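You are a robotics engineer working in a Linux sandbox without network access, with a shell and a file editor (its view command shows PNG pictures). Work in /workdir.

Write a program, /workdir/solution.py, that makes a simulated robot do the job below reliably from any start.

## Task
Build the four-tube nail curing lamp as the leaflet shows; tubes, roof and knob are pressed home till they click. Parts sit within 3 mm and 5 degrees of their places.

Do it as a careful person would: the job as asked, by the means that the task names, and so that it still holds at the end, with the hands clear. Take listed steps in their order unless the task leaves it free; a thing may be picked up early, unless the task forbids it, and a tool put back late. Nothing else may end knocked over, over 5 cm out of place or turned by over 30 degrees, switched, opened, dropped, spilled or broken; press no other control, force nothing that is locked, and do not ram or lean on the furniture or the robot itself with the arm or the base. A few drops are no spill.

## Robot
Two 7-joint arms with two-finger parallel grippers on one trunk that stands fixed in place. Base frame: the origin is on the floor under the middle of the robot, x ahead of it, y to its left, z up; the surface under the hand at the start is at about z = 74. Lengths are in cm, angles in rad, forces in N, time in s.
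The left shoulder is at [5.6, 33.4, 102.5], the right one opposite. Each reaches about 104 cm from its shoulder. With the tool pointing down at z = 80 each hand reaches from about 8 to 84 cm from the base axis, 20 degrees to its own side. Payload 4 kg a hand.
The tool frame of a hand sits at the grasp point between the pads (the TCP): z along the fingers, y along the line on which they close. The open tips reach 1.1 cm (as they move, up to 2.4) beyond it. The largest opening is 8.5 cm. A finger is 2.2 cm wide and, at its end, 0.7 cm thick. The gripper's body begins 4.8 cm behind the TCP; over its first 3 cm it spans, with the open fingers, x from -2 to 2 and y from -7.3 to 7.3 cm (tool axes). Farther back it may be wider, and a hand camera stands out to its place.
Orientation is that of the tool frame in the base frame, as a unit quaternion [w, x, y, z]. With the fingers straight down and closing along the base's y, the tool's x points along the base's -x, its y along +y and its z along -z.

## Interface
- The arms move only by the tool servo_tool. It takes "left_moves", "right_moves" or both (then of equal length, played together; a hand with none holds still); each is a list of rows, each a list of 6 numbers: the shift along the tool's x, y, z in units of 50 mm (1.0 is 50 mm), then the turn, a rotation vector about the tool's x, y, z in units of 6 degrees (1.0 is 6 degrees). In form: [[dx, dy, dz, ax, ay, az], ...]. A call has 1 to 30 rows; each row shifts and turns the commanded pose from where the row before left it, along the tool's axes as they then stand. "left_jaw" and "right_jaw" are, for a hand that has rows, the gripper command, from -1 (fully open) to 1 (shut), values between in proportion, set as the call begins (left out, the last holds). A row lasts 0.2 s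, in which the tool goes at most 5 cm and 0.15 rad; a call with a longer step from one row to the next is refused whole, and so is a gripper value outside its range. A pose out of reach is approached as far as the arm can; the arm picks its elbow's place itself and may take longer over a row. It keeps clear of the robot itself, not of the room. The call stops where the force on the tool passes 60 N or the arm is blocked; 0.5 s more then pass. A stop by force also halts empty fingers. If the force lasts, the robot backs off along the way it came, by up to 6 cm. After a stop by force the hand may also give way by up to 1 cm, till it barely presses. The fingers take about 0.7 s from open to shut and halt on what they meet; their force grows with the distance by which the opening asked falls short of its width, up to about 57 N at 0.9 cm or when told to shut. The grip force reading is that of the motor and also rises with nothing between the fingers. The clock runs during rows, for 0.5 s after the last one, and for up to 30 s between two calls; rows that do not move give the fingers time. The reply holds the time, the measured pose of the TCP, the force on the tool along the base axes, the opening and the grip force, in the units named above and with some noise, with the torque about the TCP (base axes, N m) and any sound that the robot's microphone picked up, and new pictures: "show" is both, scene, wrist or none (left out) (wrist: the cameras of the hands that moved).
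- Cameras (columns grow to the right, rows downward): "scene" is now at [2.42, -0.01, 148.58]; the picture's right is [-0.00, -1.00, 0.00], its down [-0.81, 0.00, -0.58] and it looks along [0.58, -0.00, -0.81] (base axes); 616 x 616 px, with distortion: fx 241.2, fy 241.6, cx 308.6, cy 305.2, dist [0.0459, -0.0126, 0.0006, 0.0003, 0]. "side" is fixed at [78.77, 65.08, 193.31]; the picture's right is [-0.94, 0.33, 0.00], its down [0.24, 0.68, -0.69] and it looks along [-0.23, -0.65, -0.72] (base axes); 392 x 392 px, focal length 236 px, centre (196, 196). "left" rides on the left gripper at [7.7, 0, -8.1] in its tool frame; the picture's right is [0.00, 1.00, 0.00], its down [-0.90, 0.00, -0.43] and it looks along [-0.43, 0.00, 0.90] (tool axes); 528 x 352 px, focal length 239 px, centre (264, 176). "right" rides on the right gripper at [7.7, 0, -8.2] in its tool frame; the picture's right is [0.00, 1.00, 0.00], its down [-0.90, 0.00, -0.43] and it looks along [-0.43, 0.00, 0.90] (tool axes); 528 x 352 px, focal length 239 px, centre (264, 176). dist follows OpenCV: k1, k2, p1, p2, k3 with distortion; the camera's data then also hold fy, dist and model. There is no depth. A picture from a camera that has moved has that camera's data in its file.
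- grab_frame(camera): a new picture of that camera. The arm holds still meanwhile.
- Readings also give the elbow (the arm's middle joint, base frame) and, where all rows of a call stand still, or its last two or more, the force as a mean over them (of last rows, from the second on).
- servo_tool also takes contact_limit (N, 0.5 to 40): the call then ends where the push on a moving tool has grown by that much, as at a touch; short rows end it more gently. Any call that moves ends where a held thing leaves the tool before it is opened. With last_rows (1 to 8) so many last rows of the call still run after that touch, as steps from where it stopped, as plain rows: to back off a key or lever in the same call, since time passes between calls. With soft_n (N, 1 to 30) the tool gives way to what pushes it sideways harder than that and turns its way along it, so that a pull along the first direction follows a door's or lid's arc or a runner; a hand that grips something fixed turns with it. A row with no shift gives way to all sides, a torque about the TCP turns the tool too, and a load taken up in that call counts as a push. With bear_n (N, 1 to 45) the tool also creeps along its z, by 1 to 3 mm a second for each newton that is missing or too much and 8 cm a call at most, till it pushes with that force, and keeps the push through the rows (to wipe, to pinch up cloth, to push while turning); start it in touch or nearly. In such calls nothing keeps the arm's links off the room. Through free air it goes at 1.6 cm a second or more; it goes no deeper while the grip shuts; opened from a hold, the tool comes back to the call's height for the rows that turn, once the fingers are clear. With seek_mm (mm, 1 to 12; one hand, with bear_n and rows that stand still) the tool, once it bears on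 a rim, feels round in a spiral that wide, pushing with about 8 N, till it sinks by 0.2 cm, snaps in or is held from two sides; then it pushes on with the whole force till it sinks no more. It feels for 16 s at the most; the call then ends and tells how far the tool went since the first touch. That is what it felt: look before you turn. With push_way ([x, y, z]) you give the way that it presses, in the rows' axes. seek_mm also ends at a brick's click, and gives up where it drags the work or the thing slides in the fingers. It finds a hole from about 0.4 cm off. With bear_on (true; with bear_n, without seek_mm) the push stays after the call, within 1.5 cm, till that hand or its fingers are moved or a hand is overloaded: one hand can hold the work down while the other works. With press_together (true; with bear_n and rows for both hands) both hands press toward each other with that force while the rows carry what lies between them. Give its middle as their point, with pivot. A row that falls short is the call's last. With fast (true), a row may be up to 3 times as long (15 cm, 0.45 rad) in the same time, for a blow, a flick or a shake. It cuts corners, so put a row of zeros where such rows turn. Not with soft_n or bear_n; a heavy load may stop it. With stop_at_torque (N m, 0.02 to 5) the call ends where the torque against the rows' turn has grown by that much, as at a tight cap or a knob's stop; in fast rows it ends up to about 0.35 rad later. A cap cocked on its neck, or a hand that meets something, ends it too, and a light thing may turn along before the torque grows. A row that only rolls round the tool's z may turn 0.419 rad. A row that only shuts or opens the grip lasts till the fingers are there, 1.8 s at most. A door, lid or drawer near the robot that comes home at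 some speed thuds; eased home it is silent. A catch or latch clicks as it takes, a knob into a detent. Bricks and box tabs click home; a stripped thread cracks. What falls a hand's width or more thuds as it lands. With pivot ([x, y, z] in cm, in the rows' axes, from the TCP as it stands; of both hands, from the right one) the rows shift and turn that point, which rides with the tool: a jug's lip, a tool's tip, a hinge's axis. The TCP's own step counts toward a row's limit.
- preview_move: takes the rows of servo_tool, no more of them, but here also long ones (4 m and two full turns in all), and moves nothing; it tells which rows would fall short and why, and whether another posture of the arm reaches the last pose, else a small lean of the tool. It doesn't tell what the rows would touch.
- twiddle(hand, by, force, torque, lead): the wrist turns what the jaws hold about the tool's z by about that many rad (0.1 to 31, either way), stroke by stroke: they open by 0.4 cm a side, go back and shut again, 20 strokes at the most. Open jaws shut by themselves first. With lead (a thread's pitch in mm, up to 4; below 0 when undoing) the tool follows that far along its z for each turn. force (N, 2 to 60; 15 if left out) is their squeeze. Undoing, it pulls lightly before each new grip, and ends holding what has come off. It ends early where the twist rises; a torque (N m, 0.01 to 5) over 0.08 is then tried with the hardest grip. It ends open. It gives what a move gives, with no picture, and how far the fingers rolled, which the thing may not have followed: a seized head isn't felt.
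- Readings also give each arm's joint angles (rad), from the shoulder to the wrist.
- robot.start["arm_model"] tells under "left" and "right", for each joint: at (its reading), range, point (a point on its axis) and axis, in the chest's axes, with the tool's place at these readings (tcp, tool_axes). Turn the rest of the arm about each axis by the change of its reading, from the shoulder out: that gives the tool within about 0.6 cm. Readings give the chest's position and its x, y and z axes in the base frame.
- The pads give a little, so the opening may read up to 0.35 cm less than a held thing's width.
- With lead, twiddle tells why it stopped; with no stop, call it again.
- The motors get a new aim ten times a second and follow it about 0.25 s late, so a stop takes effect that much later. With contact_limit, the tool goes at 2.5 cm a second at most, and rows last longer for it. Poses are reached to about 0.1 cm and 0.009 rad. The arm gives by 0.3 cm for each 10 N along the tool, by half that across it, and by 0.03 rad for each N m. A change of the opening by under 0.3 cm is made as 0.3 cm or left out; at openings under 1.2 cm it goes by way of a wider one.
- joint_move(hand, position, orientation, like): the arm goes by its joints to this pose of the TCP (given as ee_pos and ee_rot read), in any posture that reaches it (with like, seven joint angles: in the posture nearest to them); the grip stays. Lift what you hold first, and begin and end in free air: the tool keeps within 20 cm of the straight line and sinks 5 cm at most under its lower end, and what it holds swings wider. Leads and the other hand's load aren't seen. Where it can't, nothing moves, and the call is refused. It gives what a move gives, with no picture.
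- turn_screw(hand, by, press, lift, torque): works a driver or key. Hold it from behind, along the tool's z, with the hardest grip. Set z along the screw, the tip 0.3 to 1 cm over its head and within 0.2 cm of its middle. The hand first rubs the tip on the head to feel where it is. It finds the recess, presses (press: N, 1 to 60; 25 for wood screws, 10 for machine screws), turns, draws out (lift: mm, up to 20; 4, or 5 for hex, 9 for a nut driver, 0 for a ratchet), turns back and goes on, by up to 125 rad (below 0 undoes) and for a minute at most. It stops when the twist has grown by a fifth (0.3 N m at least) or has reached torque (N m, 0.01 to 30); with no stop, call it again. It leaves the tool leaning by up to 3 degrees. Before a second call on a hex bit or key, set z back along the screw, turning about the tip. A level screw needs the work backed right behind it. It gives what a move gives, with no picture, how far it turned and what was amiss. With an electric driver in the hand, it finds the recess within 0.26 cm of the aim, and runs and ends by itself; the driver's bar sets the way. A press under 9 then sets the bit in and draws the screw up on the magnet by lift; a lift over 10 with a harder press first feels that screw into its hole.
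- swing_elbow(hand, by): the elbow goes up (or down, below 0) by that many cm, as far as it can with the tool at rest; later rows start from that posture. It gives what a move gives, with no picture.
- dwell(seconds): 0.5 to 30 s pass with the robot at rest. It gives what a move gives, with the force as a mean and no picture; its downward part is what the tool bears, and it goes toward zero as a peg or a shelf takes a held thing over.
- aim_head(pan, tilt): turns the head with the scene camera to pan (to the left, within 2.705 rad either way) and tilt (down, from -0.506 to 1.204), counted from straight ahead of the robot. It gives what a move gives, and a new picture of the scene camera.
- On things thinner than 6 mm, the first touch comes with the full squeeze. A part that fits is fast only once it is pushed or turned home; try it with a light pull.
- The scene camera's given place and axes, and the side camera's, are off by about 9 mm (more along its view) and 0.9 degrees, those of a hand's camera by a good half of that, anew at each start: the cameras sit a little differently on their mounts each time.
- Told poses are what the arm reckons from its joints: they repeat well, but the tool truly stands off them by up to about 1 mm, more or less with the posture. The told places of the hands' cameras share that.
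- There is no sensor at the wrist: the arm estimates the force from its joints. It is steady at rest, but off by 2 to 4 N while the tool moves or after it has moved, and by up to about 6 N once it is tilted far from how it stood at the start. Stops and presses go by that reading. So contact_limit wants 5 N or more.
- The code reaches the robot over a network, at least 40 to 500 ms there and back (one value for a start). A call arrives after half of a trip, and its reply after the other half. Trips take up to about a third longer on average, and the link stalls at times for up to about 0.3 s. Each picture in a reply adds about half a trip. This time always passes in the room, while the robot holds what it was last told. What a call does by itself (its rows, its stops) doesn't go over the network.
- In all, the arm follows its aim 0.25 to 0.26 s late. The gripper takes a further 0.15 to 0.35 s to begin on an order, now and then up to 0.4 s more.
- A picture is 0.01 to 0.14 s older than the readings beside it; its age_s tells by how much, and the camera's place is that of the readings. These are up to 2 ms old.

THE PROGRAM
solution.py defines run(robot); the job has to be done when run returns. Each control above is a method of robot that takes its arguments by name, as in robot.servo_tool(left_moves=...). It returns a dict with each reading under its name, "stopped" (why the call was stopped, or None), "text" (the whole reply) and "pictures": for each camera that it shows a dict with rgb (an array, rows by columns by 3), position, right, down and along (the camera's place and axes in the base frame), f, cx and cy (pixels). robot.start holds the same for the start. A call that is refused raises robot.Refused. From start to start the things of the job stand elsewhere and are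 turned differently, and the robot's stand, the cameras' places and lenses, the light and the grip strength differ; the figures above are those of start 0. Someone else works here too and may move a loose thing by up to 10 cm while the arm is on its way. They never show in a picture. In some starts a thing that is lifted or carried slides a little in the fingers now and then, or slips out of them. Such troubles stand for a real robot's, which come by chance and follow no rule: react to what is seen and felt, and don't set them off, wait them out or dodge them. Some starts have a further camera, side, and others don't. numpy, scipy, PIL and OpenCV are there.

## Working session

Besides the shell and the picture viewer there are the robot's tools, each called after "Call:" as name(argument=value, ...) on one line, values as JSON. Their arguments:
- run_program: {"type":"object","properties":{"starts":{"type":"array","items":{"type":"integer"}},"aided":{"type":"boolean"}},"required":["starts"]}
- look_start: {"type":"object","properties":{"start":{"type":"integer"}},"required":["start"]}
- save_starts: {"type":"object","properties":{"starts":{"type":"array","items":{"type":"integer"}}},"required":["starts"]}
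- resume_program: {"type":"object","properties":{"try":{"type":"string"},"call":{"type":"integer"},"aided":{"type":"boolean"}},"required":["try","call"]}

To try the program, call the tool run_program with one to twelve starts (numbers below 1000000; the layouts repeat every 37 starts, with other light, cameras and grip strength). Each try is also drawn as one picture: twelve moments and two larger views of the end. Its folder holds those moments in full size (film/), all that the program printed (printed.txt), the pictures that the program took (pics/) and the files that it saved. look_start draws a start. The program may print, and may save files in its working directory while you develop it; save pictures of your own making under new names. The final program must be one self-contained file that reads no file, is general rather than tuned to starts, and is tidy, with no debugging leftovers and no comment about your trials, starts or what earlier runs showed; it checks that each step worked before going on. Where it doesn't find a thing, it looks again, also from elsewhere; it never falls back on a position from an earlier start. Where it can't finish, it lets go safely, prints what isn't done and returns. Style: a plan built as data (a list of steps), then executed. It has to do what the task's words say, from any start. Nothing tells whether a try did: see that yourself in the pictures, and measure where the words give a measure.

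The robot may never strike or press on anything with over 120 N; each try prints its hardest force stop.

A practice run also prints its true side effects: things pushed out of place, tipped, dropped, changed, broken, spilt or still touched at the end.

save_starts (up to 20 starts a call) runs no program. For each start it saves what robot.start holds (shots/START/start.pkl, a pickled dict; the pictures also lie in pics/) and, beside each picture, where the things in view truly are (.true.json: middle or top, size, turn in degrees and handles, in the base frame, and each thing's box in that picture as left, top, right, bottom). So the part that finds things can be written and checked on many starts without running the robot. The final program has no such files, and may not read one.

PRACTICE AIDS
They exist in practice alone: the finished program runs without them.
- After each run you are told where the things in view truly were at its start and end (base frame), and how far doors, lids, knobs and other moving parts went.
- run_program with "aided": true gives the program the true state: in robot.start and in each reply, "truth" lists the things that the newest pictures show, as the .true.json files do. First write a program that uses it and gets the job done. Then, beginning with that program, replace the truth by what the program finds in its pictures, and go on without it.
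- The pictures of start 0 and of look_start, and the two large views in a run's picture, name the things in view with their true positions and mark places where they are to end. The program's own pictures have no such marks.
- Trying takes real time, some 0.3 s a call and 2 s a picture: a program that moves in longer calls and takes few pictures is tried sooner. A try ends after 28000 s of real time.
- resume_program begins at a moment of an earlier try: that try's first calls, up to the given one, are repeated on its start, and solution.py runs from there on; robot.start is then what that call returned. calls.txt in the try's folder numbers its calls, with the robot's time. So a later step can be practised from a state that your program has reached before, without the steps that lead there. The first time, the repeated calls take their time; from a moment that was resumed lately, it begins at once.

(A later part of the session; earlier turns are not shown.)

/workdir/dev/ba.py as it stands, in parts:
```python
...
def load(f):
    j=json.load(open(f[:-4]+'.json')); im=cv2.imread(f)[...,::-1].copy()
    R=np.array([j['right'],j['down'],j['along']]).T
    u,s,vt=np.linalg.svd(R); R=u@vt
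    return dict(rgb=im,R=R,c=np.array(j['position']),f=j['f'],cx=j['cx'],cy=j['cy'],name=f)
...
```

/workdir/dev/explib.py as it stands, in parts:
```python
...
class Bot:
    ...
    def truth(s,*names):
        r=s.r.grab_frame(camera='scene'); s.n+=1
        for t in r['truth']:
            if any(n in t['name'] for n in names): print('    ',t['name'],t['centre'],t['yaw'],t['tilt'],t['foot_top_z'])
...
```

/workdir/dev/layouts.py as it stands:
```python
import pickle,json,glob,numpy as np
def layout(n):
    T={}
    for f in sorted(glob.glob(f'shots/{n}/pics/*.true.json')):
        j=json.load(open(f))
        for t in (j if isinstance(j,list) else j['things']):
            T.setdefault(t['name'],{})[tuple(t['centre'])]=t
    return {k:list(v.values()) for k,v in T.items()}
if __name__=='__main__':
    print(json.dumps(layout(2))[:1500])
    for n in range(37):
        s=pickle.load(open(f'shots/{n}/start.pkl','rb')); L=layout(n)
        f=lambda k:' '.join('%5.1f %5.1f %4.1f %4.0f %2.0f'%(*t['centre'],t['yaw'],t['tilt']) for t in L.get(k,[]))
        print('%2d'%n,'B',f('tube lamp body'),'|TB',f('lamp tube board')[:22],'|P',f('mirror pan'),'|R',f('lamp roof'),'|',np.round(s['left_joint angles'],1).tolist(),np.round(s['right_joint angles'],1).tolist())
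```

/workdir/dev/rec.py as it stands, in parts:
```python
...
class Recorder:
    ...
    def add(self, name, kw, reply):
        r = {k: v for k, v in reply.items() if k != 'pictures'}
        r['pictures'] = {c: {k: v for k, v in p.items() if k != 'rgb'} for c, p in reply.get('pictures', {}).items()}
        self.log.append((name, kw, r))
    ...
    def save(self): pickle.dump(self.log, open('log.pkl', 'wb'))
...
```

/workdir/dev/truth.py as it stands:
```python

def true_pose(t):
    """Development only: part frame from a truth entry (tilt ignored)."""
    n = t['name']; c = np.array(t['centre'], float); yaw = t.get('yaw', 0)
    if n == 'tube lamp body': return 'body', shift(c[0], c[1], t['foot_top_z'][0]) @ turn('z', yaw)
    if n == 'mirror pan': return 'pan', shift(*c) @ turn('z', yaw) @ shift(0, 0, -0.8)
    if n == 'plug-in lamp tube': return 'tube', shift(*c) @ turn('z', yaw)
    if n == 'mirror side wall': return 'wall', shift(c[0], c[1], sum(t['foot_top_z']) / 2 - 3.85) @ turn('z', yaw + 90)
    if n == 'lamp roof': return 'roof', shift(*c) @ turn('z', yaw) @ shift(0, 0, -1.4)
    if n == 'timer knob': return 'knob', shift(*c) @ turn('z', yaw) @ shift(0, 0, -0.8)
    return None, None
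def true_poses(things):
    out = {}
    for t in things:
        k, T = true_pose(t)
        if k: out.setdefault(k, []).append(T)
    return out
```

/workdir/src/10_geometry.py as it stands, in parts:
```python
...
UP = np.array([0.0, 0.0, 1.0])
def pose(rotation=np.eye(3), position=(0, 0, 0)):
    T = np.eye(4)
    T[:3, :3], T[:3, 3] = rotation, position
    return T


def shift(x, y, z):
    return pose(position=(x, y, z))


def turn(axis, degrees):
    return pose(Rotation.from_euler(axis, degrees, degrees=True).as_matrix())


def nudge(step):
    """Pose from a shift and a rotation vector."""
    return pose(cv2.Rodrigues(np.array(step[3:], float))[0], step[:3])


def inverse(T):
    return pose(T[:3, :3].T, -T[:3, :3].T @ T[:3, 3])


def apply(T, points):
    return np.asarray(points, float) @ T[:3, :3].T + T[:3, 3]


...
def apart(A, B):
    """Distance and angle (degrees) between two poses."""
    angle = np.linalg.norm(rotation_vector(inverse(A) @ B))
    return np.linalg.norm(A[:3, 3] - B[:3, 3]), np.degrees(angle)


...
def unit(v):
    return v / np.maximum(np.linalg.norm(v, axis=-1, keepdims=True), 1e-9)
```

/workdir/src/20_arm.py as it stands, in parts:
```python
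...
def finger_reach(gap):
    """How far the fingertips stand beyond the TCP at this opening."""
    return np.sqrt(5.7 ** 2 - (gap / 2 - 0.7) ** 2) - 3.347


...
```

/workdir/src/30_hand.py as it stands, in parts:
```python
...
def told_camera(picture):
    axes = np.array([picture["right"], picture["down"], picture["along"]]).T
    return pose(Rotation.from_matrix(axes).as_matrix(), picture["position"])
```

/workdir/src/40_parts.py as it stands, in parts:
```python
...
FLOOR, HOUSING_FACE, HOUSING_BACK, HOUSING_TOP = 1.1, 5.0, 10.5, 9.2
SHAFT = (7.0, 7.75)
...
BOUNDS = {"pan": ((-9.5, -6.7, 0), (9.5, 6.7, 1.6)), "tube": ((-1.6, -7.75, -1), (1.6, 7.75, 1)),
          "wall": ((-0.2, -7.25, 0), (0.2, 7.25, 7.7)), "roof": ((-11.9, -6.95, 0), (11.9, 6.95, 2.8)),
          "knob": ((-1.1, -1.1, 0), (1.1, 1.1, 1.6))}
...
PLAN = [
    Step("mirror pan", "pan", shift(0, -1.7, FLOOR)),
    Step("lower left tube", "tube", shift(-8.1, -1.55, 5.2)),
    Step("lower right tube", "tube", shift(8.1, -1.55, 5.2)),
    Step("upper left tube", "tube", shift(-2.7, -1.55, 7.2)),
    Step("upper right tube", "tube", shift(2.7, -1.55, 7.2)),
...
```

```bash
cd /workdir; cat > src/42_shapes.py <<'E'

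# ---------------------------------------------------------------- outlines of the things
# An edge runs from a to b between two faces. Its cue names what sets the inner side apart.

ANY, DARK, PINK, PURPLE, GOLD = range(5)


def edge(a, b, normal, other, cue, radius=0.0, outward=None):
    outward = np.add(normal, other) if outward is None else outward
    return [(np.array(a, float), np.array(b, float), normal, other, outward, cue, radius)]


def block(low, high, cue, radius=0.0, without=()):
    """Edges of a box, apart from those of the faces named in `without`, such as "-z"."""
    edges, bounds = [], np.array([low, high], float)
    for along in range(3):
        i, j = (along + 1) % 3, (along + 2) % 3
        for si, sj in itertools.product((0, 1), repeat=2):
            if {"-+"[si] + "xyz"[i], "-+"[sj] + "xyz"[j]} & set(without):
                continue
            ends = bounds + np.eye(3)[along] * [[radius], [-radius]]
            ends[:, i], ends[:, j] = bounds[si, i], bounds[sj, j]
            edges += edge(*ends, np.eye(3)[i] * (2 * si - 1), np.eye(3)[j] * (2 * sj - 1), cue, radius)
    return edges


def patch(centre, half_a, half_b, cue):
    """Edges of a flat mark that faces towards half_a x half_b."""
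    centre, half_a, half_b = np.array([centre, half_a, half_b], float)
    normal = unit(np.cross(half_a, half_b))
    return [e for out, along in ((half_a, half_b), (-half_a, half_b), (half_b, half_a), (-half_b, half_a))
            for e in edge(centre + out - along, centre + out + along, normal, normal, cue, outward=out)]


def rod(a, b, radius, cue):
    """The two contours of a cylinder."""
    none = np.zeros(3)
    return edge(a, b, none, none, cue, radius) + edge(b, a, none, none, cue, radius)


def rim(z, radius, facing, cue):
    angles = np.linspace(0, 2 * np.pi, 25)
    ring = np.c_[np.cos(angles), np.sin(angles), np.zeros(25)]
    return [e for a, b in zip(ring, ring[1:])
            for e in edge(radius * a + z * UP, radius * b + z * UP, facing * UP, unit(a + b), cue)]


class Shape:
    """Points along a thing's edges, and the boxes with which it hides what lies behind it."""

    def __init__(self, edges, boxes=(), spacing=0.5):
        rows = []
        for index, (a, b, normal, other, outward, cue, radius) in enumerate(edges):
            count = max(1, int(np.linalg.norm(b - a) / spacing))
            for share in (np.arange(count) + 0.5) / count:
                rows.append([*(a + share * (b - a)), *unit(b - a), *normal, *other, *outward, cue, radius, index])
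        rows = np.array(rows)
        self.point, self.tangent, self.normal, self.other, self.outward = np.split(rows[:, :15], 5, axis=1)
        self.cue, self.radius, self.index = rows[:, 15].astype(int), rows[:, 16], rows[:, 17].astype(int)
        self.boxes = np.array(boxes, float).reshape(-1, 2, 3)


def both_sides(low, high):
    return [(low, high), ((-high[0], *low[1:]), (-low[0], *high[1:]))]


def body_shape():
    plate = ((-12.2, -10.5, 0), (12.2, 10.5, FLOOR))
    housing = ((-12.2, HOUSING_FACE, FLOOR), (12.2, HOUSING_BACK, HOUSING_TOP))
    tracks = both_sides((10.65, -10.2, FLOOR), (11.75, HOUSING_FACE, 2.3))
    edges = block(*plate, ANY, 0.3, ["-z"]) + block(*housing, ANY, 0.4, ["-z"])
    for track in tracks:
        edges += block(*track, ANY, without=["-z", "+y"])
    for x in (-11.2, 11.2):
        edges += patch((x, -2.6, 2.3), (0.25, 0, 0), (0, 7.35, 0), DARK)
    for step in PLAN:
        if step.kind == "tube":
            edges += patch((step.seat[0, 3], HOUSING_FACE, step.seat[2, 3]), (1.35, 0, 0), (0, 0, 0.45), DARK)
    edges += rod((*SHAFT, HOUSING_TOP), (*SHAFT, HOUSING_TOP + 1), 0.3, DARK)
    return Shape(edges, [plate, housing] + tracks, 0.6)


def pan_shape():
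    plate, lip = ((-9.5, -6.3, 0), (9.5, 6.7, 0.3)), ((-9.5, -6.7, 0), (9.5, -6.3, 1.6))
    return Shape(block(*plate, ANY, without=["-z", "-y"]) + block(*lip, PINK), [plate, lip])


def tube_shape():
    base, post = ((-1.6, 3.75, -1), (1.6, 6.55, 1)), ((-0.6, 6.55, -0.4), (0.6, 7.75, 0.4))
    glass = ((-1.05, -7.6, -0.4), (1.05, 3.75, 0.4))
    edges = block(*base, PURPLE, 0.2) + block(*post, PURPLE, without=["-y"])
    for x in (-0.65, 0.65):
        edges += rod((x, -7.2, 0), (x, 3.7, 0), 0.6, ANY)
    return Shape(edges, [base, post, glass], 0.35)


def wall_shape():
    return Shape(block(*BOUNDS["wall"], PINK), [BOUNDS["wall"]], 0.35)


def roof_shape():
    sheet, handle = ((-11.9, -6.95, 0.9), (11.9, 6.95, 1.2)), ((-3.5, -0.7, 1.2), (3.5, 0.7, 2.8))
    return Shape(block(*sheet, PINK, without=["-z"]) + block(*handle, ANY, 0.2, ["-z"]), [sheet, handle])


def knob_shape():
    edges = rod((0, 0, 0), (0, 0, 1.6), 1.1, GOLD) + rim(1.6, 1.1, 1, GOLD) + rim(0, 1.1, -1, GOLD)
    return Shape(edges, spacing=0.2)


# Outline of an open finger as the hand's camera sees it, in the tool frame.
FINGER_OUTLINE = [
    [(-1.1, 4.27, -2.5), (-1.1, 4.27, 0.95)], [(-1.1, 4.27, 0.95), (1.1, 4.27, 0.95)],
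    [(1.1, 4.27, 0.95), (1.1, 4.97, 0.95)], [(1.1, 4.97, 0.95), (1.1, 4.97, 0.2)]]


def finger_shape():
    edges, eye = [], np.array([7.7, 0, -8.1])
    for side in (1, -1):
        for a, b in np.array(FINGER_OUTLINE) * (1, side, 1):
            edges += edge(a, b, eye - a, a - eye, DARK, outward=side * np.cross(b - a, eye - a))
    return Shape(edges, spacing=0.2)


def finger_boxes(gap):
    half, tip = gap / 2, finger_reach(gap)
    boxes = [((-1.2, half - 0.02, tip - 3.8), (1.2, half + 0.8, tip)),
             ((-1.2, half + 0.7, tip - 3.8), (1.2, half + 1.6, tip - 0.8)),
             ((-2.1, half + 0.1, -9), (2.1, half + 5, tip - 3.5)),
             ((-2.1, 0, -9), (2.1, half + 0.1, tip - 5.2))]
    return np.array(boxes + [((low[0], -high[1], low[2]), (high[0], -low[1], high[2])) for low, high in boxes])


SHAPES = {"body": body_shape(), "pan": pan_shape(), "tube": tube_shape(), "wall": wall_shape(),
          "roof": roof_shape(), "knob": knob_shape(), "fingers": finger_shape()}

E
cat > src/44_fit.py <<'E'

# ---------------------------------------------------------------- fitting outlines to pictures

class View:
    """A picture from a hand's camera, with the tool pose at which it was taken."""

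    def __init__(self, hand, picture, tool, gap):
        self.hand, self.tool, self.gap = hand, tool, gap
        self.raw = picture["rgb"].astype(np.float32)
        self.focal = picture["f"]
        self.centre = np.array([picture["cx"], picture["cy"]]) - 0.5

    @property
    def camera(self):
        return self.tool @ self.hand.mount

    def pixels(self, seen):
        """Pixel positions of points given in the camera's frame."""
        return seen[..., :2] / np.maximum(seen[..., 2:], 0.5) * self.focal + self.centre

    def inside(self, pixels, margin=3):
        return np.all((pixels > margin) & (pixels < np.array(self.raw.shape[1::-1]) - 1 - margin), axis=-1)

    def colours(self, pixels):
        """White-balanced colours at a two-dimensional array of pixel positions."""
        found = cv2.remap(self.raw, pixels.astype(np.float32), None, cv2.INTER_LINEAR, borderMode=cv2.BORDER_REPLICATE)
        return found * self.hand.balance


def cue_levels(rgb):
    """For each cue, a level that is higher on the thing than round it."""
    r, g, b = np.moveaxis(np.log(rgb + 12), -1, 0)
    return np.stack([0 * r, -g, np.minimum(r - g, 2 * (b - g) + 0.2), np.minimum(b - g, 4 * (r - g) + 0.2), r - b])


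def hidden(eye, points, boxes):
    """Which points are screened from the eye by any of the boxes."""
    if not len(boxes):
        return np.zeros(len(points), bool)
    ray = points - eye
    ray[np.abs(ray) < 1e-9] = 1e-9
    a, b = (boxes[:, 0, None] + 0.02 - eye) / ray, (boxes[:, 1, None] - 0.02 - eye) / ray
    enter, leave = np.minimum(a, b).max(axis=-1), np.maximum(a, b).min(axis=-1)
    return ((enter < leave) & (leave > 0) & (enter < 1 - 0.12 / np.linalg.norm(ray, axis=-1))).any(axis=0)


def visible_outline(shape, T, view, screens):
    """The edge points that a view should show: position, tangent, outward way, cue, sample number."""
    eye = apply(inverse(T), view.camera[:3, 3])
    sight = unit(eye - shape.point)
    facing = np.stack([np.sum(shape.normal * sight, axis=1), np.sum(shape.other * sight, axis=1)])
    is_rod = ~shape.normal.any(axis=1)
    crease = (facing.min(axis=0) > 0.02) & np.any(shape.normal != shape.other, axis=1)
    across = unit(np.cross(shape.tangent, sight))
    across *= np.where(np.sum(across * shape.outward, axis=1) < 0, -1, 1)[:, None]
    bulge = np.where(crease[:, None], unit(shape.outward), across)
    point = shape.point + shape.radius[:, None] * (bulge - shape.normal - shape.other)
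    keep = np.flatnonzero(is_rod | (facing.max(axis=0) > 0.02))
    keep = keep[view.inside(view.pixels(apply(inverse(view.camera) @ T, point[keep])))]
    keep = keep[~hidden(eye, (shape.point + shape.radius[:, None] * across * is_rod[:, None])[keep], shape.boxes)]
    for frame, boxes in screens:
        keep = keep[~hidden(apply(inverse(frame) @ T, eye), apply(inverse(frame) @ T, point[keep]), boxes)]
    return point[keep], shape.tangent[keep], across[keep], np.where(crease, ANY, shape.cue)[keep], keep


def seek_edges(view, to_camera, outline, spread):
    """Look across each edge point for the edge: offsets in pixels, weights, and the offsets' derivatives."""
    point, tangent, across, cue, _ = outline
    seen = apply(to_camera, point)
    pixel = view.pixels(seen)
    along = unit(view.pixels(apply(to_camera, point + 0.05 * tangent)) - pixel)
    normal = along[:, ::-1] * (1, -1)
    normal *= np.sign(np.sum(normal * (view.pixels(apply(to_camera, point + 0.05 * across)) - pixel), axis=1))[:, None]
    steps = np.arange(-np.ceil(2.2 * spread) - 3, np.ceil(2.2 * spread) + 3.1)
    line = pixel[:, None] + steps[:, None] * normal[:, None]
    profile = sum(view.colours(line + side * along[:, None]) for side in (-1.2, 0, 1.2)) / 3
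    slope = np.linalg.norm(profile[:, 2:] - profile[:, :-2], axis=-1) / 3.5
    before, strength, after = slope[:, :-2], slope[:, 1:-1], slope[:, 2:]
    level = cue_levels(profile)[cue, np.arange(len(cue))]
    fits = (cue[:, None] == ANY) | (level[:, :-4] + level[:, 1:-3] - level[:, 3:-1] - level[:, 4:] > 0.04)
    peak = (strength >= before) & (strength > after) & (strength > 1.8) & fits
    offset = steps[2:-2] + 0.5 * (after - before) / np.maximum(2 * strength - before - after, 1e-3)
    weight = peak * strength / (strength + 6)
    pick = np.arange(len(cue)), np.argmax(weight * np.exp(-0.5 * (steps[2:-2] / spread) ** 2), axis=1)
    gradient = np.c_[normal, -np.sum(normal * seen[:, :2], axis=1) / seen[:, 2]] * view.focal / seen[:, 2:]
    by_camera = -np.c_[gradient, np.cross(seen, gradient)]
    gradient = gradient @ to_camera[:3, :3]
    return np.where(peak[pick], offset[pick], 99), weight[pick], np.c_[gradient, np.cross(point, gradient)], by_camera


def leeway(*values):
    """Standard deviations of a pose: three in cm, then three in degrees."""
    return np.r_[values[:3], np.radians(values[3:])] + 1e-6


def difference(A, B):
    D = inverse(A) @ B
    return np.r_[D[:3, 3], cv2.Rodrigues(D[:3, :3])[0].ravel()]


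@dataclass
class Fit:
    pose: np.ndarray
    support: float  # share of the expected edge points that were found
    count: int
    doubt: np.ndarray  # standard deviations of the pose


PIXEL_NOISE = 1.2  # generous, as the errors along one edge go together


def edge_equations(shape, T, view, screens, spread):
    """Weighted edge offsets of one view with their derivatives by the thing's and the camera's pose."""
    if shape is not SHAPES["fingers"]:
        screens = [*screens, (view.tool, finger_boxes(view.gap))]
    outline = visible_outline(shape, T, view, screens)
    if not len(outline[0]):
        return np.zeros(0), np.zeros((0, 6)), np.zeros((0, 6)), np.zeros(0)
    offset, weight, by_thing, by_camera = seek_edges(view, inverse(view.camera) @ T, outline, spread)
    root = np.sqrt(weight / (1 + (offset / (0.6 * spread)) ** 2) ** 2) / PIXEL_NOISE
    found = np.minimum(2.5 * weight, 1) * np.exp(-0.5 * (offset / 0.9) ** 2)
    return offset * root, by_thing * root[:, None], by_camera * root[:, None], found


def fit(shape, guess, views, sigma, screens=(), spread=5.0, start=None):
    """Refine a pose until the thing's edges lie on those in the pictures; `sigma` ties it to the guess."""
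    T = guess if start is None else start
    for spread in np.r_[np.geomspace(spread, 1.2, 7), 1.2, 1.2]:
        parts = [edge_equations(shape, T, view, screens, spread) for view in views]
        offset, J, _, found = (np.concatenate(column) for column in zip(*parts))
        information = J.T @ J + np.diag(sigma ** -2)
        T = T @ nudge(np.linalg.solve(information, J.T @ offset - difference(guess, T) / sigma ** 2))
    doubt = np.sqrt(np.diag(np.linalg.inv(information)))
    return Fit(T, found.sum() / max(len(found), 12), len(found), doubt)

E
cat > dev/lib.py <<'E'
import sys,glob,pickle,json,time; sys.path.insert(0,'/workdir/dev')
exec(''.join(open(f).read() for f in sorted(glob.glob('/workdir/src/*.py'))+['/workdir/dev/truth.py']))
from layouts import layout
np.set_printoptions(precision=3,suppress=True,linewidth=170)
TOLD=pose(Rotation.from_matrix([[0,-0.9028,-0.4301],[1,0,0],[0,-0.4301,0.9028]]).as_matrix(),(7.69,0,-8.13))
class FakeHand:
    def __init__(s,name,mount=TOLD): s.name=name; s.mount=mount.copy(); s.told_mount=TOLD.copy(); s.balance=np.ones(3,np.float32)
def file_view(f,hand,gap=8.53):
    j=json.load(open(f[:-4]+'.json')); j['rgb']=cv2.imread(f)[...,::-1].copy()
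    v=View(hand,j,told_camera(j)@inverse(TOLD),gap); v.name=f; return v
def draw(view,items,S=2,screens=(),spread=1.2):
    im=cv2.resize(np.clip(view.raw,0,255).astype(np.uint8)[...,::-1],None,fx=S,fy=S,interpolation=cv2.INTER_CUBIC)
    for k,T in items:
        sh=SHAPES[k] if isinstance(k,str) else k
        o=visible_outline(sh,T,view,list(screens)+([(view.tool,finger_boxes(view.gap))] if sh is not SHAPES['fingers'] else []))
        if not len(o[0]): continue
        off,w,_,_=seek_edges(view,inverse(view.camera)@T,o,spread)
        for p,d in zip(view.pixels(apply(inverse(view.camera)@T,o[0])),off):
            cv2.circle(im,tuple((((p+.5)*S-.5)*16).astype(int)),14,(0,200,0) if abs(d)<.6 else (0,200,255) if abs(d)<1.3 else (0,0,255),-1,cv2.LINE_AA,4)
    cv2.putText(im,'/'.join(getattr(view,'name','').replace('/pics','').split('/')[-2:]),(3,14),0,.5,(255,0,0),1)
    return im
def sheet(ims,cols=2,out='/workdir/pics/m.png'):
    ims=list(ims)+[np.zeros_like(ims[0])]*(-len(ims)%cols)
    cv2.imwrite(out,np.concatenate([np.concatenate(ims[i:i+cols],1) for i in range(0,len(ims),cols)],0))
E
cat > /tmp/t.py <<'E'
exec(open('dev/lib.py').read())
x=np.load('dev/cal_right.npy'); R=FakeHand('right',TOLD@nudge([*x[3:],*x[:3]]))
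B=shift(50,2,74)@turn('z',-90)
V=[file_view(f,R) for d in('004','005') for f in sorted(glob.glob(f'runs/{d}_start2/pics/*_right.png'))[1:]]
good=[]
for v in V:
    t=time.time(); r=fit(SHAPES['body'],B,[v],leeway(1,1,1,2,2,2),spread=2.5); d=difference(B,r.pose)
    print(v.name[5:8],v.name[-13:-10],r.count,round(r.support,2),d[:3],np.degrees(d[3:]),round(time.time()-t,3))
    if r.count>150: good.append(v)
sheet([draw(v,[('body',B),('fingers',v.tool)],S=1.5) for v in good[::max(1,len(good)//6)][:6]])
E
python3 /tmp/t.py
```

```text
004 001 49 0.98 [ 0.016  0.012 -0.056] [-0.021 -0.185 -0.135] 0.026
004 003 0 0.0 [0. 0. 0.] [0. 0. 0.] 0.008
004 005 0 0.0 [0. 0. 0.] [0. 0. 0.] 0.01
004 006 0 0.0 [0. 0. 0.] [0. 0. 0.] 0.014
004 007 0 0.0 [0. 0. 0.] [0. 0. 0.] 0.015
004 009 0 0.0 [0. 0. 0.] [0. 0. 0.] 0.014
004 010 0 0.0 [0. 0. 0.] [0. 0. 0.] 0.01
004 011 414 0.9 [ 0.081 -0.047 -0.073] [ 0.323 -0.519 -0.157] 0.057
004 013 400 0.89 [ 0.036 -0.04  -0.062] [ 0.398 -0.082  0.066] 0.057
004 014 431 0.9 [ 0.042 -0.01  -0.055] [ 0.171 -0.32  -0.053] 0.051
004 015 144 0.83 [ 0.278 -0.173 -0.074] [-0.131 -0.89   0.134] 0.039
004 017 143 0.82 [0.169 0.02  0.279] [ 0.8    1.142 -0.877] 0.032
005 002 439 0.91 [0.027 0.007 0.014] [ 0.452 -0.434 -0.113] 0.068
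005 003 427 0.92 [ 0.059  0.064 -0.058] [ 0.661 -0.137 -0.097] 0.064
005 005 448 0.86 [ 0.084  0.051 -0.058] [ 0.322 -0.257 -0.107] 0.066
005 006 427 0.9 [ 0.032  0.044 -0.078] [ 0.415 -0.179 -0.072] 0.059
005 008 447 0.85 [ 0.039  0.019 -0.017] [-0.016 -0.258 -0.079] 0.077
005 009 379 0.86 [ 0.052  0.041 -0.09 ] [-0.261 -0.571 -0.069] 0.063
005 010 409 0.82 [0.015 0.15  0.057] [ 0.197 -0.154 -0.008] 0.071
005 012 402 0.85 [ 0.038  0.074 -0.045] [-0.079 -0.369 -0.04 ] 0.07
005 013 451 0.74 [-0.01  -0.071  0.03 ] [ 0.083 -0.07   0.079] 0.076
005 014 394 0.87 [ 0.033 -0.028 -0.072] [ 0.333 -0.076  0.009] 0.059
005 016 451 0.72 [ 0.061 -0.047  0.02 ] [ 0.058  0.116 -0.118] 0.074
005 017 407 0.94 [ 0.046 -0.006 -0.075] [ 0.141 -0.419 -0.059] 0.037
005 019 249 0.84 [ 0.035  0.012 -0.105] [ 0.276 -0.133  0.022] 0.025
005 020 269 0.89 [ 0.013  0.054 -0.111] [0.257 0.017 0.161] 0.027
005 021 248 0.86 [ 0.012  0.066 -0.138] [0.327 0.013 0.014] 0.025
005 022 224 0.87 [ 0.046 -0.01  -0.089] [ 0.402  0.071 -0.005] 0.025
005 024 221 0.94 [ 0.025 -0.059 -0.078] [ 0.31  -0.148 -0.018] 0.036
005 025 143 0.95 [-0.006 -0.135 -0.023] [0.344 0.054 0.274] 0.034
005 027 186 0.91 [-0.002 -0.012 -0.084] [0.288 0.024 0.108] 0.057
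005 028 153 0.95 [ 0.088 -0.087 -0.555] [ 0.495 -0.72  -0.004] 0.031
005 031 235 0.86 [ 0.039  0.078 -0.116] [ 0.372 -0.057 -0.007] 0.063
005 032 208 0.89 [-0.034  0.023 -0.027] [ 0.262 -0.001  0.165] 0.038
005 035 123 0.92 [ 0.39  -0.804 -0.069] [ 0.115 -2.47   0.015] 0.035
005 036 134 0.79 [ 0.178 -0.013 -0.106] [ 0.695  0.034 -0.14 ] 0.086
005 038 98 0.76 [ 0.493 -0.602  0.127] [ 0.096 -0.124  0.461] 0.069
005 039 102 0.81 [-0.062  0.166 -0.039] [ 0.758  0.557 -1.696] 0.045
005 040 15 0.74 [ 0.014 -0.072 -0.078] [ 0.02  -0.076 -0.117] 0.029
005 042 134 0.65 [-0.197  0.233 -0.063] [-0.24   0.016 -0.318] 0.037
```

View /workdir/pics/m.png

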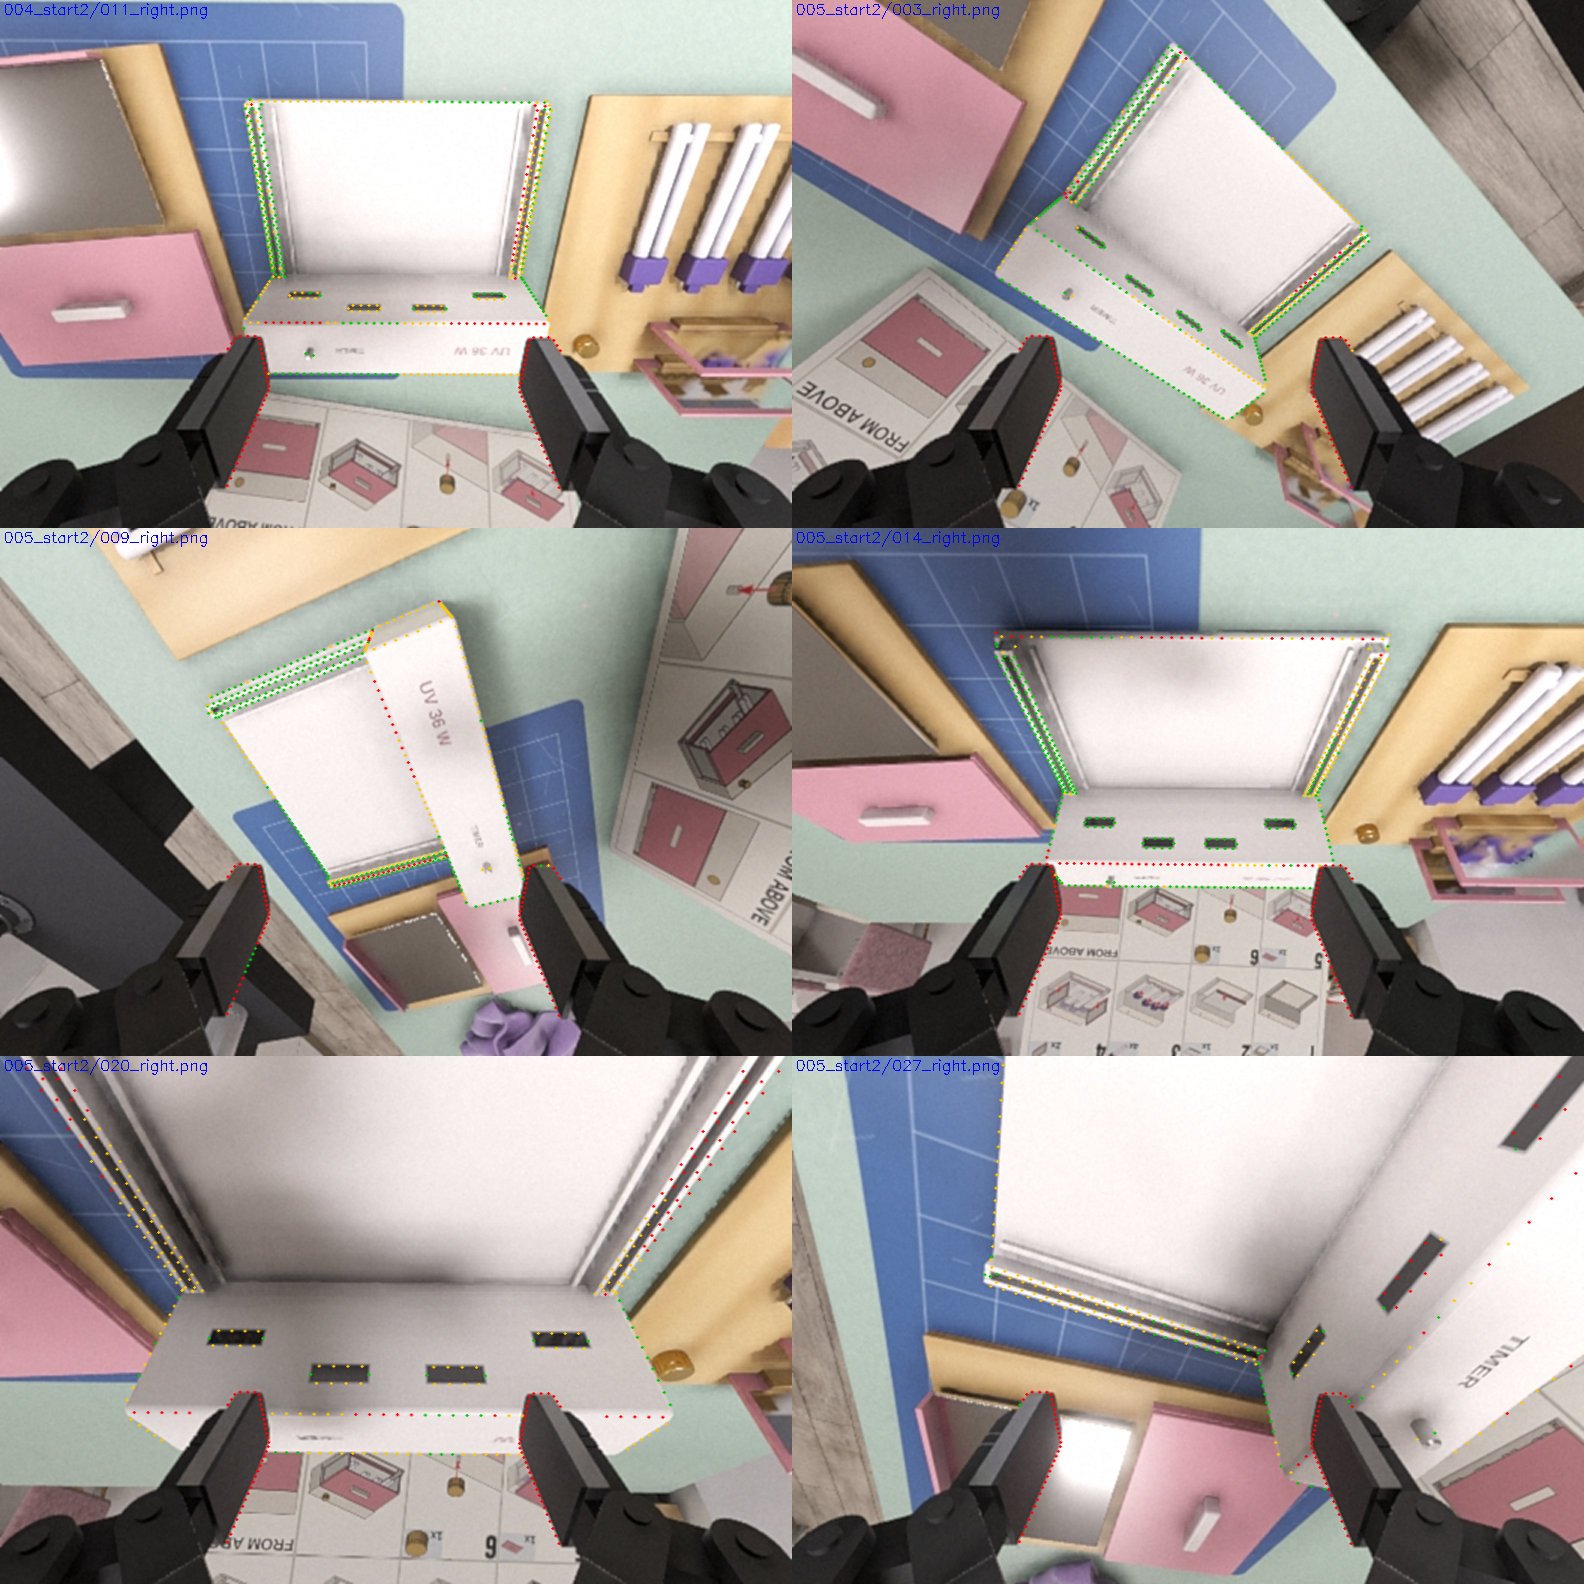

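```bash
cd /workdir; sed -i 's/outward=side \* np.cross(b - a, eye - a))/outward=side * np.cross(eye - a, b - a))/' src/42_shapes.py
cat > dev/shapefit.py <<'E'
exec(open('/workdir/dev/lib.py').read())
def shapefit(make,p,obs,hands=(),iters=6,psig=0.3,vsig=leeway(.05,.05,.05,.08,.08,.08),spreads=(2.5,2,1.5,1.2,1.2,1.2),verbose=True,fixed=()):
    """obs: list of [view, pose, screens, sigma or None]; every observation has its own small pose error"""
    p=dict(p); p0=dict(p); names=[k for k in p if k not in fixed]; n=len(names); H=list(hands); T=[o[1].copy() for o in obs]
    for sp in spreads:
        S=make(p); D=[make({**p,k:p[k]+1e-3}) for k in names]
        N=n+6*len(H); A=np.zeros((N,N)); b=np.zeros(N); back=[]; res={}; 
        for o,Ti in zip(obs,T):
            v=o[0]; sc=list(o[2])+[(v.tool,finger_boxes(v.gap))]; sg=vsig if o[3] is None else o[3]
            ol=visible_outline(S,Ti,v,sc)
            if len(ol[0])<10: back.append(None); continue
            off,w,Jt,Jc=seek_edges(v,inverse(v.camera)@Ti,ol,sp); root=np.sqrt(w/(1+(off/(.6*sp))**2)**2)/PIXEL_NOISE
            J=np.zeros((len(off),N))
            for j,d in enumerate(D):
                if len(d.point)!=len(S.point): continue
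                k=ol[4]; sight=unit(apply(inverse(Ti),v.camera[:3,3])-S.point[k]); f1=(S.normal[k]*sight).sum(1); f2=(S.other[k]*sight).sum(1)
                cr=(np.minimum(f1,f2)>.02)&np.any(S.normal[k]!=S.other[k],1); bulge=np.where(cr[:,None],unit(S.outward[k]),ol[2])
                dp=d.point[k]-S.point[k]+(d.radius[k]-S.radius[k])[:,None]*(bulge-S.normal[k]-S.other[k])
                J[:,j]=(Jt[:,:3]*dp).sum(1)/1e-3
            if v.hand in H: i=n+6*H.index(v.hand); J[:,i:i+6]=Jc
            J*=root[:,None]; Jt=Jt*root[:,None]; r=off*root
            C=np.linalg.inv(Jt.T@Jt+np.diag(sg**-2)); g=Jt.T@r-difference(o[1],Ti)/sg**2; E=J.T@Jt
            A+=J.T@J-E@C@E.T; b+=J.T@r-E@C@g; back.append((C,g,E))
            for i,c,d in zip(S.index[ol[4]],ol[3],off): res.setdefault((i,c),[]).append(d)
        A[:n,:n]+=np.eye(n)/psig**2; b[:n]-=np.array([p[k]-p0[k] for k in names])/psig**2; A[n:,n:]+=np.eye(N-n)*1e-2
        x=np.linalg.solve(A,b)
        for k,d in zip(names,x): p[k]+=d
        for i,h in enumerate(H): h.mount=h.mount@nudge(x[n+6*i:n+6*i+6])
        for i,bk in enumerate(back):
            if bk: T[i]=T[i]@nudge(bk[0]@(bk[1]-bk[2].T@x))
    if verbose:
        sd=np.sqrt(np.diag(np.linalg.inv(A)))
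        print(' '.join('%s=%.3f(%.0f)'%(k,p[k],1000*s) for k,s in zip(names,sd)))
        for h in H: d=difference(TOLD,h.mount); print(h.name,d[:3],np.degrees(d[3:]))
        d=np.array([difference(o[1],t) for o,t in zip(obs,T)]); print('view errors mean',d.mean(0)[:3],np.degrees(d.mean(0)[3:]),'sd',d.std(0)[:3],np.degrees(d.std(0)[3:]))
    return p,T,res
def report(res,edges):
    for (i,c),d in sorted(res.items()):
        d=np.array(d); ok=np.abs(d)<2
        if len(d)>60: print(i,c,((edges[i][0]+edges[i][1])/2).round(1),'xyz'[np.argmax(abs(edges[i][0]-edges[i][1]))],len(d),'found %.2f'%ok.mean(),'med %.2f sd %.2f'%(np.median(d[ok]),d[ok].std()) if ok.any() else '')
E
cat > dev/fit_body.py <<'E'
exec(open('/workdir/dev/shapefit.py').read())
def edges(p):
    plate = ((-p['px'], -p['pf'], 0), (p['px'], p['pb'], p['pz']))
    housing = ((-p['hx'], p['hf'], FLOOR), (p['hx'], p['hb'], p['hz']))
    tracks = both_sides((p['ti'], -p['tf'], FLOOR), (p['to'], 5, p['tz']))
    E = block(*plate, ANY, p['pr'], ["-z"]) + block(*housing, ANY, p['hr'], ["-z"])
    for track in tracks: E += block(*track, ANY, without=["-z", "+y"])
    for x in (-p['gx'], p['gx']): E += patch((x, p['gy'], p['tz']), (p['gw'], 0, 0), (0, p['gl'], 0), DARK)
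    for s in (-1,1):
        for x,z in ((p['s1'],p['z1']),(p['s2'],p['z2'])): E += patch((s*x, p['sy'], z), (p['sw'], 0, 0), (0, 0, p['sh']), DARK)
    E += rod((p['kx'],p['ky'], 9.2), (p['kx'],p['ky'], 10.1), p['kr'], DARK)
    return E,[plate,housing]+tracks
make=lambda p:Shape(*edges(p),0.61)
p=dict(px=12.2,pf=10.5,pb=10.5,pz=1.1,pr=.3,hx=12.2,hf=5,hb=10.5,hz=9.2,hr=.4,ti=10.65,to=11.75,tf=10.2,tz=2.25,gx=11.2,gy=-2.6,gw=.25,gl=7.35,s1=2.7,s2=8.1,z1=7.15,z2=5.15,sy=5,sw=1.35,sh=.45,kx=7,ky=7.75,kr=.3)
if __name__=='__main__':
    x=np.load('dev/cal_right.npy'); R=FakeHand('right',TOLD@nudge([*x[3:],*x[:3]]))
    x=np.load('dev/cal_left.npy'); L=FakeHand('left',TOLD@nudge([*x[3:],*x[:3]]))
    B=shift(50,2,74)@turn('z',-90)
    V=[file_view(f,R) for d in('004','005') for f in sorted(glob.glob(f'runs/{d}_start2/pics/*_right.png'))[1:]]
    obs=[[v,B,[],None] for v in V if len(visible_outline(SHAPES['body'],B,v,[])[0])>150]
    p,T,res=shapefit(make,p,obs,[R]); report(res,edges(p)[0]); np.save('dev/mount2_right.npy',R.mount)
E
python3 dev/fit_body.py
```

```text
px=12.207(18) pf=10.456(24) pb=10.603(27) pz=0.894(41) pr=0.022(64) hx=12.205(21) hf=5.057(23) hb=10.559(23) hz=9.177(43) hr=0.323(64) ti=10.648(11) to=11.774(12) tf=10.256(27) tz=2.278(40) gx=11.213(11) gy=-2.644(24) gw=0.232(3) gl=7.292(21) s1=2.706(17) s2=8.112(21) z1=7.200(41) z2=5.191(41) sy=5.024(18) sw=1.350(13) sh=0.459(7) kx=7.014(32) ky=7.857(44) kr=0.288(22)
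right [ 0.047 -0.205 -0.3  ] [-0.214  0.038 -0.303]
view errors mean [ 0.012  0.    -0.   ] [ 0.001 -0.005 -0.002] sd [0.018 0.019 0.021] [0.009 0.014 0.018]
0 0 [  0.  -10.5   0.9] x 747 found 0.99 med 0.01 sd 0.39
1 0 [ 0.  10.6  0.9] x 81 found 1.00 med 0.01 sd 0.14
2 0 [-12.2   0.1   0.9] y 223 found 1.00 med -0.17 sd 0.61
3 0 [12.2  0.1  0.9] y 242 found 0.98 med 0.12 sd 0.61
8 0 [0.  5.1 9.2] x 733 found 0.89 med -0.31 sd 0.84
9 0 [ 0.  10.6  9.2] x 671 found 1.00 med 0.03 sd 0.28
10 0 [-12.2   7.8   9.2] y 90 found 1.00 med 0.15 sd 0.38
11 0 [12.2  7.8  9.2] y 109 found 0.99 med 0.03 sd 0.46
12 0 [-12.2   5.1   5.1] z 224 found 0.98 med -0.00 sd 0.59
14 0 [12.2  5.1  5.1] z 236 found 0.95 med -0.06 sd 0.52
17 0 [10.6 -2.6  2.3] y 617 found 0.99 med -0.02 sd 0.54
18 0 [11.8 -2.6  2.3] y 610 found 1.00 med 0.08 sd 0.30
22 0 [-11.8  -2.6   2.3] y 452 found 0.94 med 0.02 sd 0.46
23 0 [-10.6  -2.6   2.3] y 457 found 0.99 med 0.01 sd 0.30
26 1 [-11.   -2.6   2.3] y 419 found 0.99 med -0.03 sd 0.15
27 1 [-11.4  -2.6   2.3] y 416 found 0.94 med 0.00 sd 0.18
30 1 [11.4 -2.6  2.3] y 566 found 0.86 med -0.07 sd 0.26
31 1 [11.  -2.6  2.3] y 567 found 0.99 med -0.04 sd 0.20
36 1 [-2.7  5.   7.7] x 68 found 1.00 med 0.04 sd 0.16
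37 1 [-2.7  5.   6.7] x 73 found 1.00 med 0.03 sd 0.16
40 1 [-8.1  5.   5.6] x 68 found 1.00 med 0.01 sd 0.21
41 1 [-8.1  5.   4.7] x 68 found 0.99 med -0.07 sd 0.21
44 1 [2.7 5.  7.7] x 75 found 1.00 med 0.03 sd 0.15
45 1 [2.7 5.  6.7] x 80 found 1.00 med 0.02 sd 0.16
48 1 [8.1 5.  5.6] x 80 found 1.00 med -0.00 sd 0.18
49 1 [8.1 5.  4.7] x 80 found 0.96 med -0.01 sd 0.19
```

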